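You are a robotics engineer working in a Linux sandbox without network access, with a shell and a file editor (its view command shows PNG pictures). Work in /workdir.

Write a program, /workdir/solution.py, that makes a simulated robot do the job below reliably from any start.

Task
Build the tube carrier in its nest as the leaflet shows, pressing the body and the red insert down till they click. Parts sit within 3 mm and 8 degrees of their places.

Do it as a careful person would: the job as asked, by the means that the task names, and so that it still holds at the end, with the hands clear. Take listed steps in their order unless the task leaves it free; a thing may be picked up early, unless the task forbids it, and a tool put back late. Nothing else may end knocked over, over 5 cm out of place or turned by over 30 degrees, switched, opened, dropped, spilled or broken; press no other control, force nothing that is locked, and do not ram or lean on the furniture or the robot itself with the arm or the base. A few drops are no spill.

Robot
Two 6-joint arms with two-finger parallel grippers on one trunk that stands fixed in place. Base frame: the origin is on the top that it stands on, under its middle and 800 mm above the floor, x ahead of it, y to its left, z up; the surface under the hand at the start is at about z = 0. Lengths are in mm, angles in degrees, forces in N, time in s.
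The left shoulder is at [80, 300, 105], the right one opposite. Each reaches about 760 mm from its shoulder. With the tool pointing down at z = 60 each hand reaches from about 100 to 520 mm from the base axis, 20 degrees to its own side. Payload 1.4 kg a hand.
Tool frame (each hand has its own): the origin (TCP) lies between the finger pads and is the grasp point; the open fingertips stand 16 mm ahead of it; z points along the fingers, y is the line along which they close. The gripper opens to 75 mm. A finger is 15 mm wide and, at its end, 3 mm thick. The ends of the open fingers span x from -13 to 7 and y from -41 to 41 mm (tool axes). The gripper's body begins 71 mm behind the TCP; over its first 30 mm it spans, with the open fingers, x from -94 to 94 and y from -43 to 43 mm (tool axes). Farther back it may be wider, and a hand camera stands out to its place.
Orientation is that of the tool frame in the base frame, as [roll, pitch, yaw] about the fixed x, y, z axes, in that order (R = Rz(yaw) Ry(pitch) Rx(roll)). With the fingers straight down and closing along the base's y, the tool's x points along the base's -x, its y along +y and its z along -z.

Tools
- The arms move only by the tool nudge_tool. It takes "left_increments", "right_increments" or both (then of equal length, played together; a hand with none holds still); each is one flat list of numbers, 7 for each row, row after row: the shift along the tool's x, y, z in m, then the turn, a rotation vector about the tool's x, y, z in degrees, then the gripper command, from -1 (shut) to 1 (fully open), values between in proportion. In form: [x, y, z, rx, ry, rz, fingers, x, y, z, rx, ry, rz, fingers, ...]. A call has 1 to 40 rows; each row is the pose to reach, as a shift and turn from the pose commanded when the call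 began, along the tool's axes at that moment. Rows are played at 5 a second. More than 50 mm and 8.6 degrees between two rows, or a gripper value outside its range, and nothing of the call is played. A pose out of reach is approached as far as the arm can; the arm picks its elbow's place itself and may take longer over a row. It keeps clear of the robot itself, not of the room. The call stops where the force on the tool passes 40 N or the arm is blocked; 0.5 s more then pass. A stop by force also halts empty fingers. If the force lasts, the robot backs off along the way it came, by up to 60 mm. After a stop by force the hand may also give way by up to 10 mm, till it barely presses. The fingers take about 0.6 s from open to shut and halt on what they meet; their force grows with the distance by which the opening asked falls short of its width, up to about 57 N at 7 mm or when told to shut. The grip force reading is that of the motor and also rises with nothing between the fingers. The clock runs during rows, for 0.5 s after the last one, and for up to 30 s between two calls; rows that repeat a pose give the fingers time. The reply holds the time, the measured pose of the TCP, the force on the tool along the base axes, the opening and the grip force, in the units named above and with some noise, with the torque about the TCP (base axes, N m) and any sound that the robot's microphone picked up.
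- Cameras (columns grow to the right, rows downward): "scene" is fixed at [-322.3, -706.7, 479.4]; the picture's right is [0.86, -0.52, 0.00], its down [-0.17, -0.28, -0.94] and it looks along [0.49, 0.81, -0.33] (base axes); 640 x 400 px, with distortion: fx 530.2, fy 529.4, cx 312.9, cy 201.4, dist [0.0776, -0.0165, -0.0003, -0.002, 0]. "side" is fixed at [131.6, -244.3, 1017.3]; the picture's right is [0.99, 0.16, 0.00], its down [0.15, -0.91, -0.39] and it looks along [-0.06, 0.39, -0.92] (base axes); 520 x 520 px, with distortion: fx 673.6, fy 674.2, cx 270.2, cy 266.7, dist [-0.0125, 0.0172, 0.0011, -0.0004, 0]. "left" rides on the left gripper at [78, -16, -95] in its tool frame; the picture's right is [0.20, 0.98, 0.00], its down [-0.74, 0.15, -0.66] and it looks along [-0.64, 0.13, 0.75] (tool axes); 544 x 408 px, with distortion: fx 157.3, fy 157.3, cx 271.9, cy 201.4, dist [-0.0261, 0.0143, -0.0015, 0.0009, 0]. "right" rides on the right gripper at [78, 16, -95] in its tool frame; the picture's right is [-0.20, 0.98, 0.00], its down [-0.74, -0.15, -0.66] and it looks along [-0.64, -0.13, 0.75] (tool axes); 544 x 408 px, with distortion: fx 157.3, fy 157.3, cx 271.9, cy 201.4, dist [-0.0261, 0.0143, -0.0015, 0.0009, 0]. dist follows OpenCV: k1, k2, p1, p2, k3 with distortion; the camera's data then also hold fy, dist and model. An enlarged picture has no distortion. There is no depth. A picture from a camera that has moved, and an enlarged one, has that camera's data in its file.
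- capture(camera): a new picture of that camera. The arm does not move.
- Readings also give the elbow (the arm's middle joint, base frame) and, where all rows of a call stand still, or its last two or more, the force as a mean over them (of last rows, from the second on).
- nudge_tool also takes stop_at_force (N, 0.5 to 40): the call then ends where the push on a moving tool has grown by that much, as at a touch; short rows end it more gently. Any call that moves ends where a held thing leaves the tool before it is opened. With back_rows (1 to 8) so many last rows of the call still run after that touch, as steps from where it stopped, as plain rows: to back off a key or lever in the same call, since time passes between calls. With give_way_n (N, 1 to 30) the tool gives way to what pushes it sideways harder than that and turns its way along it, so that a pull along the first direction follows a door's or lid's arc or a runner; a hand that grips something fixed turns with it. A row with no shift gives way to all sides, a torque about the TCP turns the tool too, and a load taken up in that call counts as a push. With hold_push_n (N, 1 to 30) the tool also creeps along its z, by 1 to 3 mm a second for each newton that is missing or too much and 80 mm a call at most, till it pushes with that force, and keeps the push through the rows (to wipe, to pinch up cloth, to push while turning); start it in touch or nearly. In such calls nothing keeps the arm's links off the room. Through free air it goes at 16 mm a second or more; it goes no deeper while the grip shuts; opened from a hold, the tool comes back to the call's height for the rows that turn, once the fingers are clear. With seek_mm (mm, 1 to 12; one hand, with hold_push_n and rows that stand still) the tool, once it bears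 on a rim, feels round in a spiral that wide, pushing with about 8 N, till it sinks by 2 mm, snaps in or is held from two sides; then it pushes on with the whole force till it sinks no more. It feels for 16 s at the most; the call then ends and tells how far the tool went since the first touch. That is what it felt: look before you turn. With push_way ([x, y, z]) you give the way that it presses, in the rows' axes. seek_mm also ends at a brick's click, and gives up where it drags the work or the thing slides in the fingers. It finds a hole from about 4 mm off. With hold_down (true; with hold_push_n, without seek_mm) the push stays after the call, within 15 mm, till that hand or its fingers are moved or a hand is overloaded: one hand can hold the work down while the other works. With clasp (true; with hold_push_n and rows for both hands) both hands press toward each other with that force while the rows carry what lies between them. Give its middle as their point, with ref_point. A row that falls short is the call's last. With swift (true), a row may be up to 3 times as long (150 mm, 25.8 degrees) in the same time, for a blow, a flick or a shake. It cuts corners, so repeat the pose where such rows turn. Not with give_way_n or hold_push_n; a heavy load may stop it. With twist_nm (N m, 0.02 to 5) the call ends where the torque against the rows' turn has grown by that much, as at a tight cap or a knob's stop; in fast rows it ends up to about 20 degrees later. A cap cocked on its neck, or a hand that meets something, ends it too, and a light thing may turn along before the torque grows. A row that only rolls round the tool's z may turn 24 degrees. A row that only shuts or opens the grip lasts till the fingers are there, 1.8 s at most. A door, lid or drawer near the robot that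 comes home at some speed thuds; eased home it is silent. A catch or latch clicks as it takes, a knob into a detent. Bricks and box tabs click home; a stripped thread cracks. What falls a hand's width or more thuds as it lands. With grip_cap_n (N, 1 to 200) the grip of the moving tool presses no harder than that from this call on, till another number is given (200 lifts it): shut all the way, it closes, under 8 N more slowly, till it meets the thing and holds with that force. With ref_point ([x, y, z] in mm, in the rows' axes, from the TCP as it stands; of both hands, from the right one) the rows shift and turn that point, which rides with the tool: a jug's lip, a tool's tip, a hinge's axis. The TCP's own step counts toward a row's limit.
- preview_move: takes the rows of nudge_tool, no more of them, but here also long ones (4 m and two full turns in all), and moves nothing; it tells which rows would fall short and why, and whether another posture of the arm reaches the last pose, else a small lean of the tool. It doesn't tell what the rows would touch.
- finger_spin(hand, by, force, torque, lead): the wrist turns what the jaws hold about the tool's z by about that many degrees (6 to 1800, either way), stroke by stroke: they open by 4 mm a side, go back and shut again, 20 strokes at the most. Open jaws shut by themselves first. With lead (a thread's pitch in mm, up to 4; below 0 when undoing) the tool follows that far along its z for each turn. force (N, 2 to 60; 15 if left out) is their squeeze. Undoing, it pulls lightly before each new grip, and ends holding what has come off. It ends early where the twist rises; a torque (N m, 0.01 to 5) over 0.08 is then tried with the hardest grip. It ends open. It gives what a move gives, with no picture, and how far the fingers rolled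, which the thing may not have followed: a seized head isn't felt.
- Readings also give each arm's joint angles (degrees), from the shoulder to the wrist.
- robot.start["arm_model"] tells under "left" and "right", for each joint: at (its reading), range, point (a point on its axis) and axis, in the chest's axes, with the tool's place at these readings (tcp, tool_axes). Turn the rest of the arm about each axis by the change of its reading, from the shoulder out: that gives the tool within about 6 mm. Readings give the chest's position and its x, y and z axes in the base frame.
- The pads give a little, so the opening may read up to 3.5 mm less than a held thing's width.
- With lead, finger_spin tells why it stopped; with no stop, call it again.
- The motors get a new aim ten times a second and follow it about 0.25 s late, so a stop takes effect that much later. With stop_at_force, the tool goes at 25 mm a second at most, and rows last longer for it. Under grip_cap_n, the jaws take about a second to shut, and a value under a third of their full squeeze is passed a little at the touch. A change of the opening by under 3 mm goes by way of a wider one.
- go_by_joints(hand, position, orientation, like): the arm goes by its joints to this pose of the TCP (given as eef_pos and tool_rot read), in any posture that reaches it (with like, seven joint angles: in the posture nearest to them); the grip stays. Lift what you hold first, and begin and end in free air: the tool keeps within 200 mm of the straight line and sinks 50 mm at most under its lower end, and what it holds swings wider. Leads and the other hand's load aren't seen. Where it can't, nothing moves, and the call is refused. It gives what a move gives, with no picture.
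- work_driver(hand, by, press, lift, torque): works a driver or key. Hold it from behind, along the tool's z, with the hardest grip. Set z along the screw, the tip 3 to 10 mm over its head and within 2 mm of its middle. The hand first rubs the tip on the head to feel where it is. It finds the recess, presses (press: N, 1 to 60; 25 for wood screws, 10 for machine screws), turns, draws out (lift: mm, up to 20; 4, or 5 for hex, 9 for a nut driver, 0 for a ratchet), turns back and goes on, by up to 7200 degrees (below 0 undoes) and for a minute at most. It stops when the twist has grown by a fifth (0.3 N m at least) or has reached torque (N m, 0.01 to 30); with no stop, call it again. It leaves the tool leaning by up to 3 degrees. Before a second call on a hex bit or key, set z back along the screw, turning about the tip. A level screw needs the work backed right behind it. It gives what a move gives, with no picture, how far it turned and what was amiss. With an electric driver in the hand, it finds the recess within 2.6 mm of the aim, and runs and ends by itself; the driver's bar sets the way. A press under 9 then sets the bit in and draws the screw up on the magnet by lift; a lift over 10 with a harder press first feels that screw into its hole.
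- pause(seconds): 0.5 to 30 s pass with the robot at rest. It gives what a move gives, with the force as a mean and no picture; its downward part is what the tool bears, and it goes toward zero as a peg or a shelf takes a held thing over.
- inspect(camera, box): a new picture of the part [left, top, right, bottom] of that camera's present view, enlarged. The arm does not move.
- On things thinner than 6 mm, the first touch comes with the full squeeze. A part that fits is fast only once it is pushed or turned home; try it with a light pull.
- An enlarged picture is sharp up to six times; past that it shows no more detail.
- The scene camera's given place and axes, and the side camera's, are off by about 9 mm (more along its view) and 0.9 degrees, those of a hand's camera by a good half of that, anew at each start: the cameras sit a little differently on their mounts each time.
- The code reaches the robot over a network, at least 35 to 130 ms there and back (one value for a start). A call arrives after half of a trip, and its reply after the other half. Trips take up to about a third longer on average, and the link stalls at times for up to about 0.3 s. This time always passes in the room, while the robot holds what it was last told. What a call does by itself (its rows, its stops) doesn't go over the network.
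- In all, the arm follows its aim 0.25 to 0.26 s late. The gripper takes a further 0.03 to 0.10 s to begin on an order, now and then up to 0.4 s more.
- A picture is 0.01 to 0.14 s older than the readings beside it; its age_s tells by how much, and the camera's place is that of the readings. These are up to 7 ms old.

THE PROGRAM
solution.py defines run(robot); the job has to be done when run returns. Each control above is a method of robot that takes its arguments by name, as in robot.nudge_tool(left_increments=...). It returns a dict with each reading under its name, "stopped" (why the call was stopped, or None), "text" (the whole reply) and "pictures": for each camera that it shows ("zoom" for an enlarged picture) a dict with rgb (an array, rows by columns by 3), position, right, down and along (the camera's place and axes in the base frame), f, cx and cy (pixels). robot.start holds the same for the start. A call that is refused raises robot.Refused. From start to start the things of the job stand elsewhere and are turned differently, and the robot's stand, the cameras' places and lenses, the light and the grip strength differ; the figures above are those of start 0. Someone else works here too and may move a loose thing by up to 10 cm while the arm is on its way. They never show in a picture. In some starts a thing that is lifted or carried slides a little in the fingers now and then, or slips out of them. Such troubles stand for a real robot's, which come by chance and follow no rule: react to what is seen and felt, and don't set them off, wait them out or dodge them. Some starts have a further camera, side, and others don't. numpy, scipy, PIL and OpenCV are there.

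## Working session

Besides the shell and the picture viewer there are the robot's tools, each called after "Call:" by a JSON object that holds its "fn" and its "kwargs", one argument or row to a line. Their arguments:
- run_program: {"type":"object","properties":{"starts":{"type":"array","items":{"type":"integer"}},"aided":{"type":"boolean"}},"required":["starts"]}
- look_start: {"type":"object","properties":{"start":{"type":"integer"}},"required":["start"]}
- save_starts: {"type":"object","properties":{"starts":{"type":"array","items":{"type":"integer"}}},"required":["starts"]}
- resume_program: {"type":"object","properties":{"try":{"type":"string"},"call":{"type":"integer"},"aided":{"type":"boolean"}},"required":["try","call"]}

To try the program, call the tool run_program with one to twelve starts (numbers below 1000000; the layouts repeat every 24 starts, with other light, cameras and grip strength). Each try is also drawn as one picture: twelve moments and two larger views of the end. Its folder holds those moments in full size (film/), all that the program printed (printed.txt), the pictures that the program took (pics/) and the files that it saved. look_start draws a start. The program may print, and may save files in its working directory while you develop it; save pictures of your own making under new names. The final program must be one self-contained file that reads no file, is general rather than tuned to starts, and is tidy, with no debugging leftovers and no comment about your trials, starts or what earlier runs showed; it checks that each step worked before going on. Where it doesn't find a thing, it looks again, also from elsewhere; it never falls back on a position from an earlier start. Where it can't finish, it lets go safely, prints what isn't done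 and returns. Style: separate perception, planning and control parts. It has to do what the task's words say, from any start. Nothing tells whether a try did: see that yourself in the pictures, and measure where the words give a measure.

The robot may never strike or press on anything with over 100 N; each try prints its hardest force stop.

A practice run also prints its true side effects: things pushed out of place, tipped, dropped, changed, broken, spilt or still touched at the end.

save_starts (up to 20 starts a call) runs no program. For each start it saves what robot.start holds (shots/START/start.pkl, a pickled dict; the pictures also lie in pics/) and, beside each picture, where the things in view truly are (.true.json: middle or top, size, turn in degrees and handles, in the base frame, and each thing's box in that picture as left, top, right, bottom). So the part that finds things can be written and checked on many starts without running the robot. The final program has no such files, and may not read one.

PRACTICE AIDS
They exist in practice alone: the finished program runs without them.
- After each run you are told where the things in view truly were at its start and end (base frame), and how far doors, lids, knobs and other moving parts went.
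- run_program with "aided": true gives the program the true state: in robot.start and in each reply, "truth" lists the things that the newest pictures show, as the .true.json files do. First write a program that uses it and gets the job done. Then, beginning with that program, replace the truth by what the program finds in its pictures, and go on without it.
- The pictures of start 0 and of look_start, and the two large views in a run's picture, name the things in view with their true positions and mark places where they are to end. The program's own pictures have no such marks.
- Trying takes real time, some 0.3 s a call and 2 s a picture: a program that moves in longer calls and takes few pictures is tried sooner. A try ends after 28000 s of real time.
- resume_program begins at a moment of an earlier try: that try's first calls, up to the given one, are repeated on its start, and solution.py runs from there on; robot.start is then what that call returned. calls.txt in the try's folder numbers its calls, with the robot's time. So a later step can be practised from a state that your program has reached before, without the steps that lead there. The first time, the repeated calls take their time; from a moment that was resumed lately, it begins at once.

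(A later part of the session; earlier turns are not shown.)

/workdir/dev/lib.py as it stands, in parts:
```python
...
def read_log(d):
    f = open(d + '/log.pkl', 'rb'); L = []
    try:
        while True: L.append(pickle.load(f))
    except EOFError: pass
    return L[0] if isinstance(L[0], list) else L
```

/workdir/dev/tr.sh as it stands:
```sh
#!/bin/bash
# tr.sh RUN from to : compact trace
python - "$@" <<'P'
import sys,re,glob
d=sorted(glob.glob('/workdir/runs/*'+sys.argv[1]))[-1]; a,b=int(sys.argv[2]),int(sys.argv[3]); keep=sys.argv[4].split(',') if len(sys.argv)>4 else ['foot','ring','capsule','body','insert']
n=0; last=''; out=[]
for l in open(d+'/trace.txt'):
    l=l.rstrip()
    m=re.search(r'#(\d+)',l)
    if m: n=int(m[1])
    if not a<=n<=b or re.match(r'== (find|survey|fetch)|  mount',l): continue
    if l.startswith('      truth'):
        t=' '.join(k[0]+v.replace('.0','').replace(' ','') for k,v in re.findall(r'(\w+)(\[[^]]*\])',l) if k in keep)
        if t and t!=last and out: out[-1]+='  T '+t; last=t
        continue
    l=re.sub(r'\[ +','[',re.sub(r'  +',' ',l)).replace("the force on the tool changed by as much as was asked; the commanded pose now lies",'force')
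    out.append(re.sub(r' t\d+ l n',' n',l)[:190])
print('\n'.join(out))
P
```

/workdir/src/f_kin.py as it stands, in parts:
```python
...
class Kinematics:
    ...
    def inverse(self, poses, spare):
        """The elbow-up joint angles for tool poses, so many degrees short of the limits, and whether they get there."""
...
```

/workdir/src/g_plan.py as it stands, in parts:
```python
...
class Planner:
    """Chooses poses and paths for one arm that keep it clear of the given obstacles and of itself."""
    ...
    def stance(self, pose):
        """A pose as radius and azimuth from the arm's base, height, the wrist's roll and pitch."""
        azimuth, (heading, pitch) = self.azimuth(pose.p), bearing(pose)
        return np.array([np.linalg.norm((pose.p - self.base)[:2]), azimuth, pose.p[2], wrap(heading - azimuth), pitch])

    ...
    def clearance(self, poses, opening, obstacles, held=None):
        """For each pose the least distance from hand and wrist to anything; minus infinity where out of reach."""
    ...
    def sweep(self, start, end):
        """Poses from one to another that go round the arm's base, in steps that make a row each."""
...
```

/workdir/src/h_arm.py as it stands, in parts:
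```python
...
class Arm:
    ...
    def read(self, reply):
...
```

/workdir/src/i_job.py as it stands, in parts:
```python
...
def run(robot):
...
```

```bash
cd /workdir && cat src/g_plan.py src/h_arm.py
```

```text
# ======================================================================================================
# Planning: clearance, grips and paths
# ======================================================================================================

TRAVEL_HEIGHT = 105.0
GRIP_ROOMS = 16, 9, 37      # how much wider than a part the fingers open: freely, in tight places, and astride
LEANS = -35, 42             # the pitches at which palm and camera still clear the table


@dataclass
class Post:
    """An upright cylinder on the table."""
    centre: np.ndarray
    radius: float
    top: float

    def distance(self, points):
        side = np.linalg.norm(points[..., :2] - self.centre[:2], axis=-1) - self.radius
        above = points[..., 2] - self.top
        return np.hypot(np.maximum(side, 0), np.maximum(above, 0)) + np.minimum(np.maximum(side, above), 0)


@dataclass
class Rod:
    """All that lies within a radius of a line between two points."""
    start: np.ndarray
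    end: np.ndarray
    radius: float

    def distance(self, points):
        line, offset = self.end - self.start, points - self.start
        share = np.clip((offset * line).sum(axis=-1) / (line * line).sum(axis=-1), 0, 1)
        return np.linalg.norm(offset - share[..., None] * line, axis=-1) - self.radius


def obstacles_on(bench, apart=None):
    """The trunk with its pole and the room under its head, the leaflet, and the things on the table but for the one
    that the hand is going to."""
    trunk = bench.trunk.pose.p
    solids = [solid for name, solid in bench.seen.items() if name not in (apart, 'nest')] + bench.clutter
    if apart != 'nest' and 'nest' in bench.seen:
        solids += bench.stack()
    return [Post(trunk, 53, trunk[2] + 68), Post(trunk, 37, trunk[2] + 105),
            Rod(trunk + 100 * Z, trunk + (-190, 0, 550), 24), Rod(trunk + (-45, 0, 400), trunk + (-120, 0, 620), 85),
            *(Post(solid.middle, solid.extent[0], solid.middle[2] + solid.extent[1]) for solid in solids),
            *([bench.leaflet] if bench.leaflet else [])]


def hand_balls(opening, mount, held=None):
    """Centres (tool frame) and radii of balls that make up the hand and what it holds."""
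    fingers = Fingers(opening)
    balls = [(*point, 0) for side in (-1, 1) for point in fingers.surface(side)]
    if held:
        balls += [(*held.pose.outer(polar(held.shape.radius, azimuth, z)), 0)
                  for azimuth in range(0, 360, 45) for z in (0, held.shape.height)]
    balls += [(x, y, -86, 18) for x in np.linspace(-80, -7, 5) for y in np.linspace(-29, 29, 4)]
    balls += [(-44, 0, -115, 33), (-44, 0, -145, 33), (*(mount.p + (4, 0, -7)), 21)]
    balls += [(share * mount.p[0], share * mount.p[1], -122, 18) for share in (0, 0.25, 0.5, 0.75)]
    balls = np.array(balls, float)
    return balls[:, :3], balls[:, 3]


def pointing_down(heading, pitch):
    """Tool axes with the camera on the side against the heading, and the fingers pitched toward the heading."""
    return turn(Z, heading) @ turn(Y, -pitch) @ np.diag([-1.0, 1, -1])


def bearing(pose):
    """The heading and pitch of a tool that points about down."""
    heading = np.degrees(np.arctan2(-pose.R[0, 1], pose.R[1, 1]))
    return heading, np.degrees(np.arctan2(pose.axis @ polar(1, heading), -pose.axis[2]))


def end_hold(shape, pitch):
    """How a standing part is to lie in the tool frame when it is gripped."""
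    up, tip = pointing_down(0, pitch)[2], np.array([0.5, 0, Fingers.TIP])
    top = min(Fingers.CORNERS @ up) + FITS[shape.name].grip_depth
    return Solid.about(shape, tip + up * (top - shape.height / 2 - up @ tip), up)


def is_endwise(axis):
    """Whether the fingers close on the two ends of a part with this axis (tool frame)."""
    return abs(axis[1]) > 0.7


def between_pads(axis):
    """The direction that a part's axis (tool frame) takes when the fingers shut on it."""
    return unit(axis * ((0, 1, 0) if is_endwise(axis) else (1, 0, 1)))


def faces_hand(axis):
    """Whether it is a part's top end, rather than its underside, that the fingers take."""
    return axis[2] < 0.15


def side_hold(shape, axis):
    """How a fallen part is to lie in the tool frame when it is gripped, for about a given direction of its axis."""
    axis, pad = between_pads(axis), np.array([0.5, 0, Fingers.TIP - min(shape.radius - 4.5, 3.5)])
    along = 0 if is_endwise(axis) else (shape.height / 2 - 4.5) * (1 if faces_hand(axis) else -1)
    return Solid.about(shape, pad - along * axis, axis)


def grip_width(held):
    axis = held.pose.axis
    return held.shape.height if is_endwise(axis) else 2 * held.shape.end_radius(faces_hand(axis))


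def gripped(part):
    """How a part (tool frame) comes to lie when the fingers shut on it."""
    axis = between_pads(part.pose.axis)
    flipped = part.shape.reversible and axis[2] > 0
    return Solid.about(part.shape, part.middle * (1, 0, 1), -axis if flipped else axis, support=1.0)


def upright_pitch(held):
    """The hand's pitch at which what it holds stands upright; half a turn where there is none."""
    x, _, z = held.pose.axis
    return 180 if is_endwise(held.pose.axis) else np.degrees(np.arctan2(-x, -z))


def fingertips_over(held):
    """How far the fingertips are over the underside of the part that they hold."""
    return min(held.pose.inner(Fingers.CORNERS)[:, 2])


def aligned(hand, hold, target):
    """The hand's pose, with the least turn, that puts a hold (tool frame) on a target's point and along its axis."""
    R = lean(hand.R @ hold.axis, target.axis) @ hand.R
    return Pose(target.p - R @ hold.p, R)


@dataclass
class Approach:
    """A way straight down: the part as held, the fingers' opening, the poses at its end and at its beginning, the
    least clearance and how good it is."""
    hold: Solid
    opening: float
    pose: Pose
    hover: Pose
    clearance: float
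    merit: float


class Planner:
    """Chooses poses and paths for one arm that keep it clear of the given obstacles and of itself."""
    PITCHES = (0, -10, 10, -20, 20, -28)
    ROLLS = range(-130, 131, 10)
    LOOKOUTS = ((185, -10, 0), (185, -45, 0), (185, -85, 0), (310, -68, 0), (185, 40, 0), (320, -62, -45),
                (185, -28, 25), (185, -65, 25), (330, -78, 20), (260, -30, -35), (185, -108, 0), (185, 15, -25),
                (260, 50, 0), (185, 75, 0))     # radius, azimuth, roll

    def __init__(self, kinematics, eye):
        self.kinematics, self.eye = kinematics, eye
        self.base = kinematics.base

    def azimuth(self, point):
        return np.degrees(np.arctan2(point[1] - self.base[1], point[0] - self.base[0]))

    def stance(self, pose):
        """A pose as radius and azimuth from the arm's base, height, the wrist's roll and pitch."""
        azimuth, (heading, pitch) = self.azimuth(pose.p), bearing(pose)
        return np.array([np.linalg.norm((pose.p - self.base)[:2]), azimuth, pose.p[2], wrap(heading - azimuth), pitch])

    def pose(self, stance):
        radius, azimuth, height, roll, pitch = stance
        return Pose(self.base + polar(radius, azimuth, height), pointing_down(azimuth + roll, pitch))

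    def lookouts(self):
        """Poses from which the camera sees the table piece by piece."""
        inward = np.sign(self.base[1])
        return [self.pose((radius, inward * azimuth, 125 - 0.1 * (radius - 185), inward * roll, 0))
                for radius, azimuth, roll in self.LOOKOUTS]

    def body(self, angles):
        """This arm at its present angles, as obstacles to the other one."""
        tcp, _, points, _ = (part[0] for part in self.kinematics.forward(angles[None]))
        chain = [self.base, *points[1:], tcp]
        return [Rod(start, end, radius) for start, end, radius in zip(chain, chain[1:], (48, 40, 40, 45, 50, 75))]

    def clearance(self, poses, opening, obstacles, held=None):
        """For each pose the least distance from hand and wrist to anything; minus infinity where out of reach."""
        angles, reached = self.kinematics.inverse(poses, spare=5)
        joints = self.kinematics.forward(angles)[2]
        centres, radii = hand_balls(opening, self.eye.mount, held)
        centres = np.concatenate([[pose.outer(centres) for pose in poses], joints[:, 3:5]], axis=1)
        radii = np.r_[radii, 42, 62]
        shoulder, elbow = joints[:, 1:2], joints[:, 2:3]
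        own = [*(Post(self.base + (-10, y, 0), 58, 60) for y in (-65, 0, 65)),
               Rod(shoulder - 25 * Z, shoulder, 42), Rod(shoulder, elbow, 32)]
        least = np.min([(thing.distance(centres) - radii).min(axis=1) for thing in (*own, *obstacles)], axis=0)
        return np.where(reached, least, -np.inf)

    def rate(self, hold, poses, room, obstacles, lift=30):
        """The approaches that end at these poses, from at least so far above."""
        opening = grip_width(hold) + room
        hovers = [pose.shifted(max(TRAVEL_HEIGHT - pose.p[2], lift) * Z) for pose in poses]
        columns = [pose.toward(hover, share) for pose, hover in zip(poses, hovers) for share in (0, 0.2, 0.5, 1)]
        clearance = self.clearance(columns, opening, obstacles).reshape(len(poses), -1).min(axis=1)
        rolls = np.abs([self.stance(pose)[3] for pose in poses])
        merit = np.minimum(clearance, 12 + 0.25 * (np.minimum(clearance, 28) - 12)) - 0.02 * rolls
        return [Approach(hold, opening, *way) for way in zip(poses, hovers, clearance, merit)]

    def end_approaches(self, hold, target, room, obstacles, lift=30):
        """Ways down to an upright target from all sides; a pitched hand counts less."""
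        hands = [Pose(R=pointing_down(self.azimuth(target.p) + roll, 0)) for roll in self.ROLLS]
        ways = self.rate(hold, [aligned(hand, hold.pose, target) for hand in hands], room, obstacles, lift)
        return [replace(way, merit=way.merit - 0.25 * abs(upright_pitch(hold))) for way in ways]

    def side_approaches(self, part, room, obstacles):
        """Ways down to a fallen part; the nearer to upright it can then be turned, the more they count."""
        ways = []
        for pitch in (LEANS[0], -22, 0, 22, 33, LEANS[1]):
            for roll in self.ROLLS:
                hand = Pose(R=pointing_down(self.azimuth(part.middle) + roll, pitch))
                hold = side_hold(part.shape, part.pose.axis @ hand.R)
                if angle_between(hand.R @ hold.pose.axis, part.pose.axis) < (13 if is_endwise(hold.pose.axis) else 6):
                    way, = self.rate(hold, [aligned(hand, hold.pose, part.pose)], room, obstacles)
                    upright = upright_pitch(gripped(hold))
                    ways.append(replace(way, merit=way.merit - 0.1 * abs(upright - np.clip(upright, *LEANS))))
        return ways

    def free_places(self, held, start, obstacles):
        """Ways to set a part down on the table, as upright as can be and with room to lean back for the next grip."""
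        upright, inward = upright_pitch(held), np.sign(self.base[1])
        pitch = 0 if is_endwise(held.pose.axis) else np.clip(upright, *LEANS)
        stances = [(radius, inward * azimuth, 22, roll) for radius in (170, 210, 250) for azimuth in range(-60, 21, 16)
                   for roll in range(-120, 121, 30)]
        ways = self.rate(held, [self.pose((*stance, pitch)) for stance in stances], GRIP_ROOMS[0], obstacles)
        next_pitch = 0 if abs(upright - pitch) < 30 else 0.8 * LEANS[int(pitch < 0)]
        onward = self.rate(held, [self.pose((*stance, next_pitch)) for stance in stances], GRIP_ROOMS[0], obstacles)
        for way, then in zip(ways, onward):
            space = min(thing.distance(way.pose.p * (1, 1, 0)) for thing in obstacles) - 40
            way.merit = min(way.merit, then.merit, space) - 0.01 * level_distance(way.pose.p, start.p)
        return ways

    def sweep(self, start, end):
        """Poses from one to another that go round the arm's base, in steps that make a row each."""
        a, b = self.stance(start), self.stance(end)
        change = np.abs(b - a)
        length = np.linalg.norm([change[0], np.radians(change[1]) * max(a[0], b[0]), change[2]])
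        count = 1 + int(max(length / 30, np.hypot(abs(b[1] + b[3] - a[1] - a[3]), change[4]) / 6))
        tilts = [Pose(R=self.pose(stance).R.T @ pose.R) for stance, pose in ((a, start), (b, end))]
        shares = np.arange(1, count + 1) / count
        return [self.pose(a + share * (b - a)) @ tilts[0].toward(tilts[1], share) for share in shares]

    def paths(self, start, end, opening, obstacles, held):
        """The direct way if that is about as clear as its ends, then the best of the ways by a stop between."""
        def least(poses):
            return self.clearance(poses, opening, obstacles, held).min()

        ends = [least([pose]) for pose in (start, end)]
        wanted = min([15] + [value - 2 for value in ends if np.isfinite(value)])
        direct, a, b = self.sweep(start, end), self.stance(start), self.stance(end)
        if least(direct) >= wanted:
            yield direct
        stops = [self.pose((radius, azimuth, max(a[2], b[2], TRAVEL_HEIGHT), roll, 0))
                 for radius in (160, 190, 230, 280, 340)
                 for azimuth in (a[1], (a[1] + b[1]) / 2, b[1])
                 for roll in {a[3], b[3], 0}]
        detours = [self.sweep(start, stop) + self.sweep(stop, end) for stop in stops]
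        rated = [(least(path), path) for path in (direct, *detours)]
        rated.sort(key=lambda entry: 0.02 * len(entry[1]) - min(entry[0], wanted))
        yield from (path for clearance, path in rated[:12] if clearance > min(0, wanted))


# ======================================================================================================
# Control: one arm
# ======================================================================================================

class Arm:
    """Moves one arm. Every move is the difference from the pose that it reads to the pose that is wanted."""
    FULL_OPENING = 75.0
    ROWS = 40           # the most that a call takes
    GRIP_FORCE, PRESS_LIMIT = 40, 28
    STIFFNESS = 1.0     # N for each mm that the aim lies beyond what the hand touches

    def __init__(self, robot, side):
        self.robot, self.side = robot, side
        start = robot.start
        chest = Pose(start['chest position'], np.transpose(start['chest axes']))
        self.kinematics = Kinematics(start['arm_model'][side], chest)
        self.jaws = self.FULL_OPENING
        self.held, self.width = None, 0.0
        self.catches = 0
        self.read(start)
        self.eye = Eye(robot, self)
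        self.planner = Planner(self.kinematics, self.eye)

    def read(self, reply):
        def value(name):
            return np.array(reply[f'{self.side}_{name}'], float)

        self.pose = Pose(value('eef_pos'), Rotation.from_euler('xyz', value('tool_rot'), degrees=True).as_matrix())
        self.angles = value('joint angles')[self.kinematics.joints]
        self.force, self.opening = value('wrist_force'), float(value('opening'))
        self.listen(reply)

    def listen(self, reply):
        """Counts the catches that have snapped in and have not popped out again."""
        sounds = str(reply.get('heard') or '')
        self.catches = max(0, self.catches + sounds.count('snap') - sounds.count('pop'))

    def load(self):
        """The part in the fingers, in the base frame, as a list that may be empty."""
        return moved([self.held], self.pose) if self.held else []

    def rows(self, origin, poses):
        """The robot's argument for a move through the poses. Its rotation vectors grow on beyond half a turn."""
        rows, last = [], np.zeros(3)
        for step in (origin.inverse() @ pose for pose in poses):
            twist = rotation_vector(step.R)
            last = twist - 360 * unit(twist) * (np.linalg.norm(twist - last) > 180)
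            rows.append((*step.p / 1000, *last, 2 * self.jaws / self.FULL_OPENING - 1))
        return {f'{self.side}_increments': np.ravel(rows).tolist()}

    def allows(self, poses):
        """Whether the robot itself finds a path to be in reach and clear of its body."""
        rows = self.rows(self.pose, poses[::1 + len(poses) // (self.ROWS + 1)])
        return 'fall short' not in self.robot.preview_move(**rows)['text']

    def play(self, poses, **options):
        """Runs through the poses, a row each. Tells whether it got through all of them."""
        origin = self.pose
        for first in range(0, len(poses), self.ROWS):
            batch = poses[first:first + self.ROWS]
            reply = self.robot.nudge_tool(**self.rows(origin, batch), **options)
            self.read(reply)
            if self.held and self.opening < self.width - 4:
                name, self.held = self.held.shape.name, None
                raise Failure(f'the {name} is not in the fingers')
            if reply['stopped'] or 'out of reach' in reply['text']:
                return False
            origin = batch[-1]
        return True

    def line(self, goal, step=20.0, **options):
        distance, angle = self.pose.gap(goal)
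        count = 1 + int(max(distance / step, angle / 5))
        return self.play([self.pose.toward(goal, (i + 1) / count) for i in range(count)], **options)

    def shift(self, shift):
        return self.line(self.pose.shifted(shift))

    def feel(self, shift, force=6):
        """Moves slowly and stops at a touch. Tells whether the way was free."""
        return self.line(self.pose.shifted(shift), 2.0, stop_at_force=force)

    def bring(self, hold, target, turning):
        """Brings a hold (tool frame) to a target. Small errors are made up only in part and without turning, since
        the soft joints stick and then overshoot."""
        if turning and angle_between((self.pose @ hold).axis, target.axis) > 1.5:
            self.line(aligned(self.pose, hold, target))
        for _ in range(3):
            miss = target.p - (self.pose @ hold).p
            if np.linalg.norm(miss) > 0.8:
                self.shift(miss * (1 if np.hypot(*miss[:2]) > 3 else (0.65, 0.65, 1)))
        if np.linalg.norm(target.p - (self.pose @ hold).p) > 8:
            raise Failure('the hand does not get there')

    def press(self, way, catches):
        """Presses harder step by step till so many catches hold, and no longer, since bending pops them out again."""
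        for _ in range(16):
            if self.catches >= catches or -self.force @ way > self.PRESS_LIMIT:
                break
            self.shift(4 * way)
        self.ease()
        return self.catches >= catches

    def ease(self):
        """Takes the strain out of the arm, so that it doesn't spring when the fingers open."""
        for _ in range(5):
            if np.linalg.norm(self.force) > 2:
                self.shift(self.force / self.STIFFNESS)

    def set_jaws(self, opening):
        self.jaws = float(np.clip(opening, 0, self.FULL_OPENING))
        self.play([self.pose] * 2, grip_cap_n=self.GRIP_FORCE)

    def shut_on(self, part):
        """Shuts the fingers on a part (tool frame). Tells whether they have stopped at its width."""
        self.set_jaws(0)
        if abs(self.opening + 1 - grip_width(part)) < 3:
            self.held, self.width = gripped(part), self.opening
        return self.held is not None

    def let_go(self, width=0):
        """Opens the fingers clear of what they hold, and of a given width."""
        self.ease()
        self.held = None
        self.set_jaws(max(self.opening, width) + 12)

    def rise(self):
        if self.pose.p[2] < TRAVEL_HEIGHT - 8:
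            self.shift((TRAVEL_HEIGHT - self.pose.p[2]) * Z)

    def travel(self, goal, obstacles):
        """Goes through free air to a pose at travelling height. Tells whether it got there."""
        paths = self.planner.paths(self.pose, goal, max(self.jaws, self.opening), obstacles, self.held)
        path = next(filter(self.allows, paths), None)
        return path is not None and self.play(path) and (self.pose.gap(goal)[0] < 5 or self.line(goal))
```

```bash
cd /workdir && dev/tr.sh 034_start54 1 30; ls runs | tail -14
```

```text
 #3 identify [('capsule', 0.92)] [279. 36. 0.] -> capsule p[281.3 26.2 -8.7] lean[0.5 -2.1] sup 0.86  T f[0,160,9] r[215,-45,6] c[270,19,6] b[207,236,15] i[148,182,14]
 #4 identify [('body', 0.8), ('foot', 0.79)] [208. 236. 0.] -> body p[208.1 237.9 1. ] lean[0.3 -1.9] sup 0.92
 #6 n3 d[63.7 -29.4 2.4] g75 -> p[242.6 266.1 124.3] F[-0.4 0.1 0.8] op75.0
 #8 identify [('ring', 0.95), ('insert', 0.74), ('body', 0.65), ('foot', 0.65)] [224. -25. 0.] -> ring p[227.8 -38.3 -9.2] lean[-0.2 -1.9] sup 0.87
 #9 identify [('ring', 0.92), ('insert', 0.91), ('body', 0.87), ('foot', 0.72)] [152. 180. 0.] -> insert p[152. 185.3 0.7] lean[-0.3 -1.5] sup 0.91
 #10 identify [('foot', 0.78), ('nest', 0.74), ('body', 0.71)] [144. 67. 0.] -> nest p[142.8 53.7 1.2] lean[-0.3 -2.2] sup 0.80
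 #12 n6 d[34.5 -104.5 -0.3] g75 -> p[190. 170.5 124.7] F[0.7 -0.4 1.4] op75.0
 #15 n7 d[42.3 -119.3 -0.7] g75 -> p[75.2 116. 125. ] F[-0.2 -0.2 -1. ] op75.0
 #17 identify [('foot', 0.91), ('body', 0.87), ('nest', 0.64)] [-1. 155. 0.] -> foot p[0.5 155.2 4.2] lean[-1. 1.] sup 0.96
== add foot #17 t20
== pick foot #17 t20
== get_over foot #17 t20
 way [156.5 -112.6 105. -39.7 -0.4] clear 17 merit 14 open 53
#17 !! get_over: the way is blocked
== recover #17 t20
 #18 n2 d[0. -0. 0.] g75 -> p[75. 115.8 125. ] F[-0.1 0.6 0.2] op75.0
== pick foot #18 t25
== get_over foot #18 t25
 way [156.5 -112.6 105. -39.7 -0.4] clear 17 merit 14 open 53
#18 !! get_over: the way is blocked
== recover #18 t25
 #19 n2 d[0. 0. -0.] g75 -> p[74.9 115.7 125.1] F[0.4 0.2 -0.8] op75.0
== pick foot #19 t29
== get_over foot #19 t29
 way [159.2 -114.3 105. -57.8 -20.8] clear 10 merit 5 open 53
#19 !! get_over: the way is blocked
== recover #19 t29
 #20 n2 d[-0. 0. -0.] g75 -> p[74.9 115.7 125.1] F[0.5 0.3 0.4] op75.0
== pick foot #20 t33
== get_over foot #20 t33
 way [154. -112.8 105. 20.4 11. ] clear 6 merit 3 open 53
 #22 n9 d[48.1 -70.9 20.6] g53 -> p[2.2 157.8 106.5] F[-0.4 -0.8 -0.4] op53.2
 #24 recognise near [0.4 155.3 12.7] -> foot p[-2.5 154.4 7.1] lean[-0.1 2.3] sup 0.90 axis [-0. 0.4 10. ] mid [-2.5 154.7 15.6] ev 82 OK
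 refreshed trunk trunk p[5.6 -6.8 10.5] lean[-0.1 2.6] sup 0.66 clutter [] leaflet [302.8 299.9 0. ]
 way [157.8 -113.2 105. 40. 2.3] clear 6 merit 6 open 46
 #26 n4 d[-2.8 -4.5 2. ] g46 -> p[-3. 155.5 103.1] F[0.7 1.2 -0.5] op46.0
== grip #26 t59
 #27 look foot p[-1.9 155.5 6.7] lean[-0.8 1.9] sup 0.88 in tool [4.3 1.7 96.3]
 #28 n3 d[2.9 1. 43.4] g46 -> p[-3.2 157.3 61.7] F[-1.1 0.8 0.7] op46.0
 #29 n1 d[-0.2 0.5 2.1] g46 -> p[-2.8 157.6 58.4] F[-0.1 -0.8 -0.4] op46.0
 #30 n1 d[-0.4 0.2 -1.2] g46 -> p[-2.5 157.4 58.5] F[-0.3 0. -0.2] op46.0
032_start10
033_start10
034_start48
034_start49
034_start50
034_start51
034_start52
034_start53
034_start54
034_start55
034_start56
034_start57
034_start58
034_start59
```

```bash
cd /workdir && ls runs/034_start54 && sed -n 10,40p runs/034_start54/calls.txt | cut -c1-220; cat dev/hooks.py | head -120
```

```text
calls.txt
film
film.png
fits.pkl
log.pkl
pics
printed.txt
solution.py
trace.txt
10 12.1 s inspect
11 13.0 s preview_move
12 14.8 s nudge_tool
13 14.9 s capture
14 18.3 s preview_move
15 20.3 s nudge_tool
16 20.4 s capture
17 22.7 s inspect
18 25.1 s nudge_tool
19 29.0 s nudge_tool
20 32.8 s nudge_tool
21 35.7 s preview_move
22 38.1 s nudge_tool
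23 38.2 s capture
24 38.3 s inspect
25 57.5 s preview_move
26 58.9 s nudge_tool
27 59.0 s inspect
28 60.4 s nudge_tool
29 61.2 s nudge_tool
30 62.0 s nudge_tool
31 62.0 s inspect
32 62.9 s nudge_tool
33 63.7 s nudge_tool
34 63.8 s inspect
35 65.5 s nudge_tool
36 65.6 s inspect
37 68.3 s nudge_tool
38 68.4 s inspect
39 70.4 s nudge_tool
40 71.4 s nudge_tool
for m in ('survey', 'get_over', 'pick', 'place', 'grip', 'put_in', 'set_down', 'recover', 'withdraw', 'fetch', 'find', 'add'):
    if hasattr(Builder, m): _trace(Builder, m)
_trace(Bench, 'refresh', lambda b, r, e, n: _p('  refreshed trunk', _sol(b.trunk), 'clutter', [_sol(c) for c in b.clutter], 'leaflet', b.leaflet and b.leaflet.frame.p))
_trace(Eye, 'calibrate', lambda e, r: _p('  mount', e.mount.p, 'trust %.2f' % e.trust))
_V = [None]
_trace(Eye, 'zoom', lambda e, r, *a: _V.__setitem__(0, r))
_trace(Eye, 'wide', lambda e, r: _keep(r, [], [e.fingers()]))
def _ident(e, r, hints):
    _keep(_V[0], [r] if r else [], [e.fingers()])
    _p('  #%d identify' % _N[0], [(h.name, round(h.score, 2)) for h in hints], hints[0].base, '->', r and _sol(r))
_trace(Eye, 'identify', _ident)
_best_resting = best_resting
_R = [None]
def best_resting(*a):
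    _R[0] = _best_resting(*a); return _R[0]
def _recog(e, ok, shape, middle, doubt, known):
    r = _R[0]
    _keep(_V[0], [r], [e.fingers()])
    _p('  #%d recognise near' % _N[0], middle, '->', _sol(r), 'axis', r.pose.axis * 10, 'mid', r.middle, 'ev %.0f' % r.evidence, 'OK' if ok else 'no')
_trace(Eye, 'recognise', _recog)
def _look(e, r, solids, doubt, beside=()):
    _keep(_V[0], list(r) + e.arm.load(), [e.fingers()])
    t = '  #%d look ' % _N[0]
    if r: t += _sol(r[0]) + ''.join(' | %s %s %.2f' % (_name(s), r[0].pose.inner(s.pose.p), s.support) for s in r[1:])
    if r and _name(r[0]) != 'nest': t += ' in tool %s' % e.arm.pose.inner(r[0].pose.p)
    if e.arm.held:
        t += ' || held ' + _sol(e.arm.held)
        if r: w = e.arm.load()[0].pose; t += ' at %s lean %s' % (r[0].pose.inner(w.p), np.degrees(w.axis @ r[0].pose.R)[:2])
    _p(t)
_trace(Eye, 'look', _look)
_trace(Builder, 'ways_to_part', lambda b, r, n: _p('  way', b.arm.planner.stance(b.best(r).hover), 'clear %.0f merit %.0f open %.0f' % (b.best(r).clearance, b.best(r).merit, b.best(r).opening)) if r else _p('  no way'))
_trace(Bench, 'check_seat', lambda b, r, e, n: r or _s('#%d check_seat %s False' % (_N[0], n)))
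_trace(Arm, 'shut_on', lambda a, r, part: _p('  shut', r, 'op %.1f want %.1f' % (a.opening, grip_width(part)), r and 'upright pitch %.0f' % upright_pitch(a.held)))
```

```bash
cd /workdir && cat dev/an40.py; cat dev/lib.py; cat dev/debug.py; cat src/f_kin.py
```

```text
exec(open('/workdir/dev/lib.py').read())
st=read_log('/workdir/runs/029_start4')[0][2]
class R: start=st; Refused=Exception
b=Builder(R()); 
b.bench.seen['nest']=Solid(SHAPES['nest'],Pose((182,100,6)))
old=obstacles_on
T=pickle.load(open('/workdir/dev/truths.pkl','rb'))
pts=[(t['name'].split()[-1],t['centre'][:2]) for s in T for t in T[s] if t['name'].split()[-1] in ORDER and (np.hypot(*t['centre'][:2])<150 or t['centre'][1]<-60)]
pts+=[('capsule',p) for p in ((-17,93),(0,75),(-60,100),(26,-132),(-30,-84),(0,-100),(65,0),(50,-50),(40,50))]
for name,p in pts:
    row=[]
    for f in (lambda *a:[o for i,o in enumerate(old(*a)) if i!=3],old):
        obstacles_on=f
        b.bench.seen[name]=Solid(SHAPES[name],Pose((*p,0)))
        ways=b.ways_to_part(name)
        row.append('none' if not ways else '%s c%.0f'%(b.arm.planner.stance(b.best(ways).hover)[3:].round(),b.best(ways).clearance))
        del b.bench.seen[name]
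    if row[0]!=row[1] or 'none' in row: print(name,p,*row,sep=' | ')
print(len(pts))
for l in b.arm.planner.lookouts(): print(round(b.arm.planner.clearance([l],75,b.obstacles())[0]),end=' ')
import glob, pickle, sys, time
for _f in sorted(glob.glob('/workdir/src/*.py')):
    exec(compile(open(_f).read(), _f, 'exec'))
np.set_printoptions(precision=2, suppress=True, linewidth=200)
def load(s):
    return pickle.load(open(glob.glob(f'/workdir/runs/0[01][09]_start{s}/log.pkl')[0],'rb'))
def reading(r, side='left'):
    return Pose(r[side+'_eef_pos'], Rotation.from_euler('xyz', r[side+'_tool_rot'], degrees=True).as_matrix())
def given(pic):
    return Pose(pic['position'], np.array([pic['right'], pic['down'], pic['along']]).T)
def draw(view, solids, others=(), size=400, gamma=.8):
    pts=[]; 
    for s in solids:
        P,T=s.outline(view,[o for o in (*solids,*others) if o is not s])
        if len(P)==0: continue
        uv=view.project(P); off,cl=find_edges(view,uv,view.normals(P,T),2); pts.append((uv,off,cl))
    uv,off,cl=(np.concatenate(x) for x in zip(*pts))
    lo=uv.min(0); hi=uv.max(0); mid=(lo+hi)/2; half=(hi-lo).max()/2*1.15+4; k=size/2/half
    M=np.array([[k,0,size/2-k*mid[0]],[0,k,size/2-k*mid[1]]])
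    im=cv2.warpAffine((255*(view.rgb[:,:,::-1]/255)**gamma).astype('uint8'),M,(size,size),flags=cv2.INTER_CUBIC)
    for p,o,w in zip(uv,off,cl):
        q=M@np.r_[p,1]
        cv2.circle(im,(int(q[0]*16),int(q[1]*16)),14,(0,255,0) if w>.3 and abs(o)<1 else (0,255,255),-1,cv2.LINE_AA,4)
    return im
def label(im,t):
    cv2.putText(im,t,(3,14),0,.45,(0,0,0),3); cv2.putText(im,t,(3,14),0,.45,(255,255,255),1); return im
def sheet(ims,n,path='/workdir/dev/a.png'):
    ims=list(ims)+[np.zeros_like(ims[0])]*(-len(ims)%n)
    cv2.imwrite(path,np.vstack([np.hstack(ims[i:i+n]) for i in range(0,len(ims),n)]))
def wide_view(pic, hand, mount, opening=75):
    v=View(pic,hand@mount); f=Fingers(opening)
    for side in (-1,1): v.cover(hand.outer(f.surface(side)))
    v.cover(hand.outer([(x,y,z) for x in (-94,7) for y in (-45,45) for z in (-62,-101)]))
    return v
def survey_views(s):
    mounts={s:Pose(*m) for s,m in pickle.load(open('/workdir/dev/mounts.pkl','rb')).items()}
    L=load(s); st=L[0][2]
    views=[wide_view(st['pictures']['left'],reading(st),mounts[s])]
    for n,k,r in L:
        if n=='nudge_tool': hand=reading(r)
        if n=='capture': views.append(wide_view(r['pictures']['left'],hand,mounts[s]))
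    return {t['name'].split()[-1]:t for t in st['truth']},views

def read_log(d):
    f = open(d + '/log.pkl', 'rb'); L = []
    try:
        while True: L.append(pickle.load(f))
    except EOFError: pass
    return L[0] if isinstance(L[0], list) else L


# ---------------- debugging harness (dev builds only)
import pickle, traceback, time as _time, builtins
np.set_printoptions(precision=1, suppress=True, linewidth=200)
_N = [0]; _T = [0.0]; _OUT = []; _SUM = []; _PICS = [0]; _BEFORE = []
def _log(*a):
    with open('log.pkl', 'ab') as f: pickle.dump(a, f)
def _p(*a): _OUT.append(' '.join(map(str, a)))
def _s(*a): _p(*a); _SUM.append(_OUT[-1])
_TRUTH = {}
class _Rec:
    def __init__(self, robot):
        self.robot = robot; self.start = robot.start; self.Refused = robot.Refused
        _log('start', {}, robot.start)
    def __getattr__(self, name):
        def f(**kw):
            r = getattr(self.robot, name)(**kw)
            _log(name, kw, r); _N[0] += 1; _PICS[0] += name in ('capture', 'inspect')
            if r.get('truth'): _TRUTH.update({t['name'].split()[-1]: t for t in r['truth']})
            if 'time' in r and r['time'] is not None: _T[0] = r['time']
            if name == 'nudge_tool':
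                side = 'left' if 'left_increments' in kw else 'right'
                rows = np.reshape(kw[side + '_increments'], (-1, 7))
                extra = {k: v for k, v in r.items() if not k.startswith(('left_', 'right_', 'chest', 'stopped in', 'stops so')) and k not in ('time', 'text', 'pictures', 'truth') and 'hardest' not in k and v is not None and 'joints allow' not in k}
                _p('   #%d t%.0f %s n%d d%s g%.0f %s -> p%s F%s op%.1f %s' % (_N[0], r['time'], side[0], len(rows), rows[-1, :3] * 1000, (rows[-1, 6] + 1) * 37.5,
                      'feel' if 'stop_at_force' in kw else '', np.array(r[side + '_eef_pos']), np.array(r[side + '_wrist_force']), r[side + '_opening'], extra or ''))
                if extra: _SUM.append('#%d %s' % (_N[0], ' '.join(str(v)[:70] for v in extra.values())))
            elif r.get('heard'): _s('#%d heard' % _N[0], r['heard'])
            if r.get('truth'): _p('      truth', ' '.join('%s%s' % (t['name'].split()[-1], t['centre']) for t in r['truth'] if t['name'].split()[-1] in ORDER))
            return r
        return f
def _name(solid): return getattr(solid.shape, 'name', 'fingers')
_FITS = {}
def _keep(v, ss, os=()):
    _FITS[_N[0]] = (v.pose.p, v.pose.R, [(_name(s), s.pose.p, s.pose.R, s.support) for s in ss], [(o.shape.half * 2, o.pose.p, o.pose.R) for o in os])
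def _flush():
    pickle.dump(_FITS, open('fits.pkl', 'wb'))
def _trace(cls, meth, after=None):
    old = getattr(cls, meth)
    def new(self, *a, **kw):
        if after is None: _p('== %s %s #%d t%.0f' % (meth, ' '.join(x for x in a if isinstance(x, str)), _N[0], _T[0]))
        try:
            r = old(self, *a, **kw)
        except Failure as e:
            if not hasattr(e, 'told'): _s('#%d !! %s: %s' % (_N[0], meth, e)); e.told = 1
            raise
        if after: after(self, r, *a, **kw)
        return r
    setattr(cls, meth, new)
def _sol(s): return '%s p%s lean%s sup %.2f' % (_name(s), s.pose.p, np.degrees(s.pose.axis[:2]), s.support)
exec(_HOOKS)
_run = run
def run(robot):
    t0 = _time.time()
    try:
        _run(_Rec(robot))
    except Exception:
        _s(traceback.format_exc()[-500:])
    finally:
        _flush()
        open('trace.txt', 'w').write('\n'.join(_OUT))
        print('\n'.join(_SUM)[-600:])
        import resource
        print('END calls %d pics %d t %.0f real %.0f cpu %.0f mem %d' % (_N[0], _PICS[0], _T[0], _time.time() - t0, _time.process_time(), resource.getrusage(0).ru_maxrss // 1024))
# ======================================================================================================
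# Planning: the arm's kinematics
# ======================================================================================================

class Kinematics:
    """One arm, from the robot's own description of it. All methods work on many postures at once."""

    def __init__(self, model, chest):
        self.joints = [i for i, axis in enumerate(model['axis']) if np.any(axis)]
        self.home, self.range, points, axes = (np.array(model[key], float)[self.joints]
                                               for key in ('at', 'range', 'point', 'axis'))
        self.points, self.axes = chest.outer(points), unit(axes) @ chest.R.T
        self.tool = chest @ Pose(model['tcp'], np.transpose(model['tool_axes']))
        self.base = self.points[0] * (1, 1, 0)

    def forward(self, angles):
        """The tool's places and axes, and the joints' points and axes."""
        R, p = np.tile(np.eye(3), (len(angles), 1, 1)), np.zeros((len(angles), 3))
        points, axes = [], []
        for point, axis, angle in zip(self.points, self.axes, (angles - self.home).T):
            points.append(R @ point + p)
            axes.append(R @ axis)
            R = R @ turn(axis, angle[:, None])
            p = points[-1] - R @ point
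        return R @ self.tool.p + p, R @ self.tool.R, np.stack(points, axis=1), np.stack(axes, axis=1)

    def inverse(self, poses, spare):
        """The elbow-up joint angles for tool poses, so many degrees short of the limits, and whether they get there."""
        p, R = np.array([pose.p for pose in poses]), np.array([pose.R for pose in poses])
        azimuth = np.degrees(np.arctan2(p[:, 1] - self.base[1], p[:, 0] - self.base[0]))
        heading = np.degrees(np.arctan2(-R[:, 0, 1], R[:, 1, 1]))
        angles = np.tile([0.0, 10, 110, 60, 90, 0], (len(poses), 1))
        angles[:, 0] = azimuth * np.sign(self.axes[0, 2])
        angles[:, 5] = wrap(heading - azimuth) * np.sign(self.axes[5, 2])
        for _ in range(20):
            now_p, now_R, points, axes = self.forward(angles)
            miss = np.hstack([p - now_p, 200 * np.radians(rotation_vector(R @ now_R.transpose(0, 2, 1)))])
            if np.abs(miss).max() < 0.1:
                break
            slopes = np.concatenate([np.cross(axes, now_p[:, None] - points), 200 * axes], axis=2)
            damped = slopes @ slopes.transpose(0, 2, 1) + 25 * np.eye(6)
            step = np.linalg.solve(damped, slopes @ miss[..., None])[..., 0]
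            step = np.degrees(step) * np.minimum(1, 0.45 / np.maximum(np.abs(step).max(axis=1, keepdims=True), 1e-9))
            angles = np.clip(angles + step, self.range[:, 0] + spare, self.range[:, 1] - spare)
        return angles, np.linalg.norm(miss, axis=1) < 0.5
```

```bash
cd /workdir && cat dev/replay.py; cat src/e_eye.py
```

```text
import sys, cProfile, pstats, pickle, os
os.environ['OMP_NUM_THREADS']='1'
exec(open('/workdir/dev/lib.py').read())
L=read_log(sys.argv[1])
class R:
    start=L[0][2]; i=0
    def __getattr__(s,n):
        def f(**k):
            R.i+=1
            if R.i>=len(L) or R.i>int(sys.argv[2]) or L[R.i][0]!=n: raise KeyboardInterrupt
            return L[R.i][2]
        return f
p=cProfile.Profile(); p.enable()
try: run(R())
except KeyboardInterrupt: pass
p.disable(); print('calls',R.i)
pstats.Stats(p).sort_stats('cumulative').print_stats('src',26)
# ======================================================================================================
# Perception: a hand's camera, and what it has seen of the table
# ======================================================================================================

class Eye:
    """Takes pictures with one hand's camera and places them by that hand's read pose."""
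    PALM = [(x, y, z) for x in (-94, 7) for y in (-45, 45) for z in (-62, -101)]

    def __init__(self, robot, arm):
        self.robot, self.arm = robot, arm
        self.lens = robot.start['pictures'][arm.side]
        given = Pose(self.lens['position'], np.transpose([self.lens[key] for key in ('right', 'down', 'along')]))
        self.nominal = self.mount = arm.pose.inverse() @ given
        self.trust = 0.0

    @property
    def pose(self):
        return self.arm.pose @ self.mount

    def fingers(self):
        return Solid(Fingers(self.arm.opening), self.arm.pose, (10, 10, 10), 0.3)

    def view(self, reply, picture):
        self.arm.listen(reply)
        return View(reply['pictures'][picture], self.pose)

    def wide(self):
        view = self.view(self.robot.capture(camera=self.arm.side), self.arm.side)
        fingers = Fingers(self.arm.opening)
        for block in (fingers.surface(-1), fingers.surface(1), self.PALM):
            view.cover(self.arm.pose.outer(block))
        return view

    def zoom(self, solids, margin):
        """An enlarged picture of the solids, with so many mm around them."""
        points = np.concatenate([s.pose.outer(s.shape.edges(s.pose.inner(self.pose.p))[0]) for s in solids])
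        local = self.pose.inner(points)
        distortion = np.array(self.lens['dist'], float)
        pixels = cv2.projectPoints(local, np.zeros(3), np.zeros(3), camera_matrix(self.lens), distortion)[0][:, 0]
        size = np.array(self.lens['rgb'].shape[1::-1])
        low, high = np.clip(pixels.min(axis=0), 0, size), np.clip(pixels.max(axis=0), 0, size)
        share = np.clip(((high - low + 2 * margin * self.lens['f'] / local[:, 2].mean()) / size).max(), 1 / 6, 0.9)
        corner = np.clip((low + high - share * size) / 2, 0, (1 - share) * size)
        box = [int(round(value)) for value in (*corner, *(corner + share * size))]
        return self.view(self.robot.inspect(camera=self.arm.side, box=box), 'zoom')

    def calibrate(self):
        """Finds where the camera truly sits, from the fingers' outline. It keeps the clearest of its tries."""
        if self.trust > 0.88:
            return
        view = self.zoom([self.fingers()], 16)
        view.pose = self.arm.pose @ self.nominal
        fingers = refine(view, search(view, [self.fingers()], 18, 18))[0]
        if fingers.support > max(self.trust, 0.6):
            self.trust, self.mount = fingers.support, fingers.pose.inverse() @ view.pose

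    def identify(self, hints):
        """The thing that an enlarged picture shows at a sighting, or None."""
        guesses = [Solid(SHAPES[hint.name], Pose(hint.base), (8, 8, 8), 4) for hint in hints]
        view = self.zoom(guesses, 12)
        likeliest = max((refine(view, search(view, [guess], 7, 22)) for guess in guesses), key=support)
        solid = best_fit(view, likeliest, 3, 8)[0]
        standing = abs(solid.pose.p[2]) < 25 and angle_between(solid.pose.axis, Z) < 12
        return solid if solid.support > 0.6 and standing else None

    def recognise(self, shape, middle, doubt, known):
        """The way in which a part rests near a point, or None if it isn't seen there. Its tint tells it from the known
        things, given as groups of solids; if it has none, their edges don't count for it."""
        view = self.zoom([Solid.about(shape, middle), *(solid for group in known for solid in group)], doubt + 8)
        others = [self.fingers()]
        for group in known:
            group = refine(view, search(view, group, 25, 20, others), others)
            if support(group) > 0.55:
                others += group
                if not shape.tint:
                    view.discount(np.concatenate([solid.outline(view, group)[0] for solid in group]))
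        part = best_resting(view, shape, middle, doubt, others)
        plain = part.support > 0.6 and part.evidence > shape.radius ** 2 / (24 if shape.tint else 12)
        return part if plain and (not shape.tint or tint_of(view, part) > 0.2) else None

    def look(self, solids, doubt, beside=()):
        """Fits solids that are within so many mm of where they are thought to be, and the part in the fingers."""
        view = self.zoom(solids + self.arm.load(), doubt + 4)
        if self.arm.held:
            self.arm.held = self.fit_held(view, solids)
        return solids and best_fit(view, solids, doubt, max(doubt, 6), [self.fingers(), *self.arm.load(), *beside])

    def fit_held(self, view, others):
        """The part in the fingers (tool frame). It is taken to have slid straight out unless more is plain to see."""
        known, others = self.arm.load()[0], [self.fingers(), *others]
        slid = replace(known, slack=(0.15, 0.15, 3), lean_slack=0.7)
        best = refine(view, search(view, [slid], 4, 0, others), others, anchor=known.pose)[0]
        if best.support < known.support - 0.05:
            free = best_fit(view, [replace(known, slack=(2, 2, 3), lean_slack=3)], 8, 4, others)[0]
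            best = free if free.support > best.support + 0.1 else best
        return replace(best, pose=self.arm.pose.inverse() @ best.pose)


class Bench:
    """What is known of the table: the nest with what is built in it, the loose parts and the obstacles."""
    NEAR = 125

    def __init__(self):
        self.seen = {}
        self.built = {}
        self.leaflet = None
        self.trunk = Solid(SHAPES['trunk'], Pose(), (10, 10, 4), 1)
        self.clutter = []
        self.upset = False      # whether loose parts may have fallen over

    def seat(self, name):
        """Where a part's underside is or belongs: on its host's axis, at its height over the nest's plate."""
        offset = self.built.get(name, self.built.get(FITS[name].host, (0, 0)))
        return self.seen['nest'].pose @ Pose((*offset, FITS[name].seat))

    def stack(self):
        """The nest and those parts in it that can be seen."""
        hidden = ('ring', 'capsule') if 'body' in self.built else ()
        return [replace(self.seen['nest'], slack=(5, 5, 5), lean_slack=2)] + [
            Solid(SHAPES[name], self.seat(name), (FITS[name].play, FITS[name].play, 0.05), 0.05)
            for name in self.built if name not in hidden]

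    def measure_stack(self, eye, doubt):
        """Fits the stack to a new picture. Gives the fitted solids by name, or None if it isn't there."""
        stack = eye.look(self.stack(), doubt)
        if support(stack) < 0.55 or abs(stack[0].pose.p[2] - NEST_PLATE) > 20:
            return None
        self.seen['nest'] = stack[0]
        for part in stack[1:]:
            fit = FITS[part.shape.name]
            host = np.array(self.built.get(fit.host, (0, 0)))
            offset = stack[0].pose.inner(part.pose.p)[:2] - host
            self.built[part.shape.name] = host + unit(offset) * min(np.linalg.norm(offset), fit.play)
        return {solid.shape.name: solid for solid in stack}

    def check_seat(self, eye, name):
        """Whether a part that has just gone into the nest is seen to sit in its place. If so, it counts as built."""
        fit = FITS[name]
        self.built[name] = self.seen['nest'].pose.inner(self.seat(name).p)[:2]
        stack = self.measure_stack(eye, 8)
        if not (stack and stack[name].support > 0.53 and
                np.linalg.norm(stack[fit.host].pose.inner(stack[name].pose.p)[:2]) < fit.play + 1.2):
            del self.built[name]
        return name in self.built

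    def neighbours(self, point, within, apart):
        """The known things near a point, but for one, as groups of solids."""
        groups = [self.stack() if name == 'nest' else [solid] for name, solid in self.seen.items() if name != apart]
        return [group for group in groups if level_distance(group[0].middle, point) < within]

    def measure_part(self, eye, name, doubt):
        """Fits a loose part to a new picture. Gives its pose; if it isn't there, forgets it and gives None."""
        part = self.seen.pop(name)
        beside = sum(self.neighbours(part.middle, 35, name), [])
        part = eye.look([replace(part, slack=(5, 5, 5), lean_slack=0.15 * part.shape.radius)], doubt, beside)[0]
        if part.support < 0.5:
            return None
        self.seen[name] = part
        return part.pose

    def settle(self, eye, name, level):
        """Slides a loose part along the line of sight toward a level that has been felt; less if that line is flat."""
        part = self.seen[name]
        ray = unit(part.middle - eye.pose.p)
        slide = np.clip(level - part.footing[2], -8, 8) * ray[2] / (ray[2] ** 2 + 0.1)
        self.seen[name] = replace(part, pose=part.pose.shifted(slide * ray))
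        return self.seen[name].pose

    def recognise(self, eye, name, point, doubt):
        """Looks for a loose part near a point, however it may lie. Tells whether it is there."""
        self.seen.pop(name, None)
        part = eye.recognise(SHAPES[name], point, doubt, self.neighbours(point, 60, name))
        if part and -25 < part.footing[2] < FITS[name].mouth + 35:
            self.seen[name] = part
        return name in self.seen

    def is_on_catch(self, part):
        """Whether a part with a catch is so far in that it only needs pressing."""
        x, y, z = self.seat(part.shape.name).inner(part.pose.p)
        return FITS[part.shape.name].clicks > 0 and np.hypot(x, y) < 4 and abs(z) < 7 and part.pose.axis[2] > 0.98

    def is_open(self, point):
        """Whether a point lies on the open table."""
        behind_leaflet = self.leaflet is not None and self.leaflet.distance(point) < -12
        return level_distance(point, self.trunk.pose.p) > 40 and not behind_leaflet

    def is_vacant(self, point):
        """Whether a loose part could stand there."""
        return self.is_open(point) and not (self.built and level_distance(point, self.seen['nest'].pose.p) < 35)

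    def note(self, solid):
        if solid.shape.name not in self.built and not (self.built and solid.shape.name == 'nest'):
            self.seen[solid.shape.name] = solid

    def look_for(self, eye, wanted, view):
        """Looks closely at all that may be one of the wanted things in a wide picture."""
        for hints in sightings(view):
            likely = [hint for hint in hints
                      if hint.name in wanted and hint.name not in self.seen and hint.score > hints[0].score - 0.15]
            known = any(level_distance(solid.pose.p, hints[0].base) < 15 for solid in self.seen.values())
            if likely and not known and self.is_vacant(likely[0].base) and (solid := eye.identify(hints)):
                self.note(solid)

    def look_for_fallen(self, eye, name, view):
        """Looks closely at all that may be a fallen part in a wide picture, and at the nest if that is near."""
        shape = SHAPES[name]
        points = [point for point in blobs_of(view, shape)
                  if self.is_open(point) and (shape.tint or not self.neighbours(point, 12, name))][:4]
        mouth = self.seat(name).outer((FITS[name].mouth - FITS[name].seat + shape.height / 4) * Z)
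        if level_distance(mouth, view.pose.p) < self.NEAR and view.shows(view.project(mouth)):
            points.insert(0, mouth)
        return any(self.recognise(eye, name, point, 15) for point in points)

    def refresh(self, eye, name):
        """Measures a loose part and all that stands near it anew, since the readings err differently in each pose."""
        view, place = eye.wide(), self.seen[name].footing

        def near(point):
            return level_distance(point, place) < self.NEAR and view.shows(view.project(point))

        if self.built and near(self.seen['nest'].pose.p):
            self.measure_stack(eye, 25)
        if self.upset:
            self.recognise(eye, name, self.seen[name].middle, 25)
        else:
            self.measure_part(eye, name, 25)
        if name not in self.seen:
            return
        place = self.seen[name].footing
        if near(self.trunk.pose.p + 40 * unit(place - self.trunk.pose.p)):
            trunk = Solid(SHAPES['trunk'], Pose(place[2] * Z, lean(Z, upward(self.seen[name].pose))), (10, 10, 3), 0.5)
            trunk = refine(view, search(view, [trunk], 30, 10, [eye.fingers()]), [eye.fingers()])[0]
            self.trunk = trunk if trunk.support > 0.5 else self.trunk
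        self.clutter = []
        for hints in reversed(sightings(view)):
            point = hints[0].base
            if near(point) and hints[0].score > 0.6 and self.is_vacant(point) and level_distance(point, place) > 20:
                solid = eye.identify(hints)
                if solid and solid.shape.name != name:
                    self.note(solid)
                elif hints[0].score > 0.8:
                    self.clutter.append(Solid(SHAPES[hints[0].name], Pose(point)))
        if self.leaflet and self.leaflet.distance(place) < self.NEAR:
            leaflet = find_leaflet(view, eye.arm.kinematics.base + place[2] * Z)
            if leaflet and leaflet.agrees_with(self.leaflet, place):
                self.leaflet = Leaflet(leaflet.frame, self.leaflet.span)
```

```bash
cd /workdir && cat > dev/an45.py <<'E'
import os
os.environ['OMP_NUM_THREADS']='1'
exec(open('/workdir/dev/lib.py').read())
L=read_log('/workdir/runs/034_start54')
class Stop(BaseException): pass
class R:
    start=L[0][2]; i=0
    class Refused(Exception): pass
    def __getattr__(s,n):
        def f(**k):
            R.i+=1
            if R.i>=18: raise Stop
            assert L[R.i][0]==n,(R.i,n,L[R.i][0])
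            return L[R.i][2]
        return f
old=Planner.paths
def paths(self,start,end,opening,obstacles,held):
    if R.i>=17:
        print('start',self.stance(start),'end',self.stance(end),opening)
        def parts(poses):
            angles, reached = self.kinematics.inverse(poses, spare=5)
            print('   reached',reached.astype(int)); print('   angles',angles[0],angles[-1])
            for k,o in enumerate([None,*obstacles]):
                c=self.clearance(poses,opening,[o] if o else [],held)
                if c.min()<25: print('   ',k,type(o).__name__,c.round())
        parts(self.sweep(start,end))
        print(self.kinematics.range)
    yield from old(self,start,end,opening,obstacles,held)
Planner.paths=paths
try: run(R())
except Stop: pass
E
python dev/an45.py
```

```text
start [184.54 -85.21 125.     0.11  -0.5 ] end [ 156.53 -112.59  105.    -39.69   -0.38] 75.0
   reached [1 1 1 1 1 1 1 1 1 1 1 1]
   angles [ 88.2   -9.61 113.85  76.26  90.14  -2.49] [122.14 -17.88 124.22  73.32  91.36 -30.13]
    3 Rod [20. 16. 20. 19. 10.  3. -1. -3. -1.  3. 10. 19.]
    4 Rod [ 11.   3.  -3.  -7. -10. -11.  -9.  -6.  -1.   5.  12.  20.]
[[-148.  173.]
 [ -88.  118.]
 [   2.  175.]
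 [ -88.   88.]
 [   2.  178.]
 [-118.  118.]]
```

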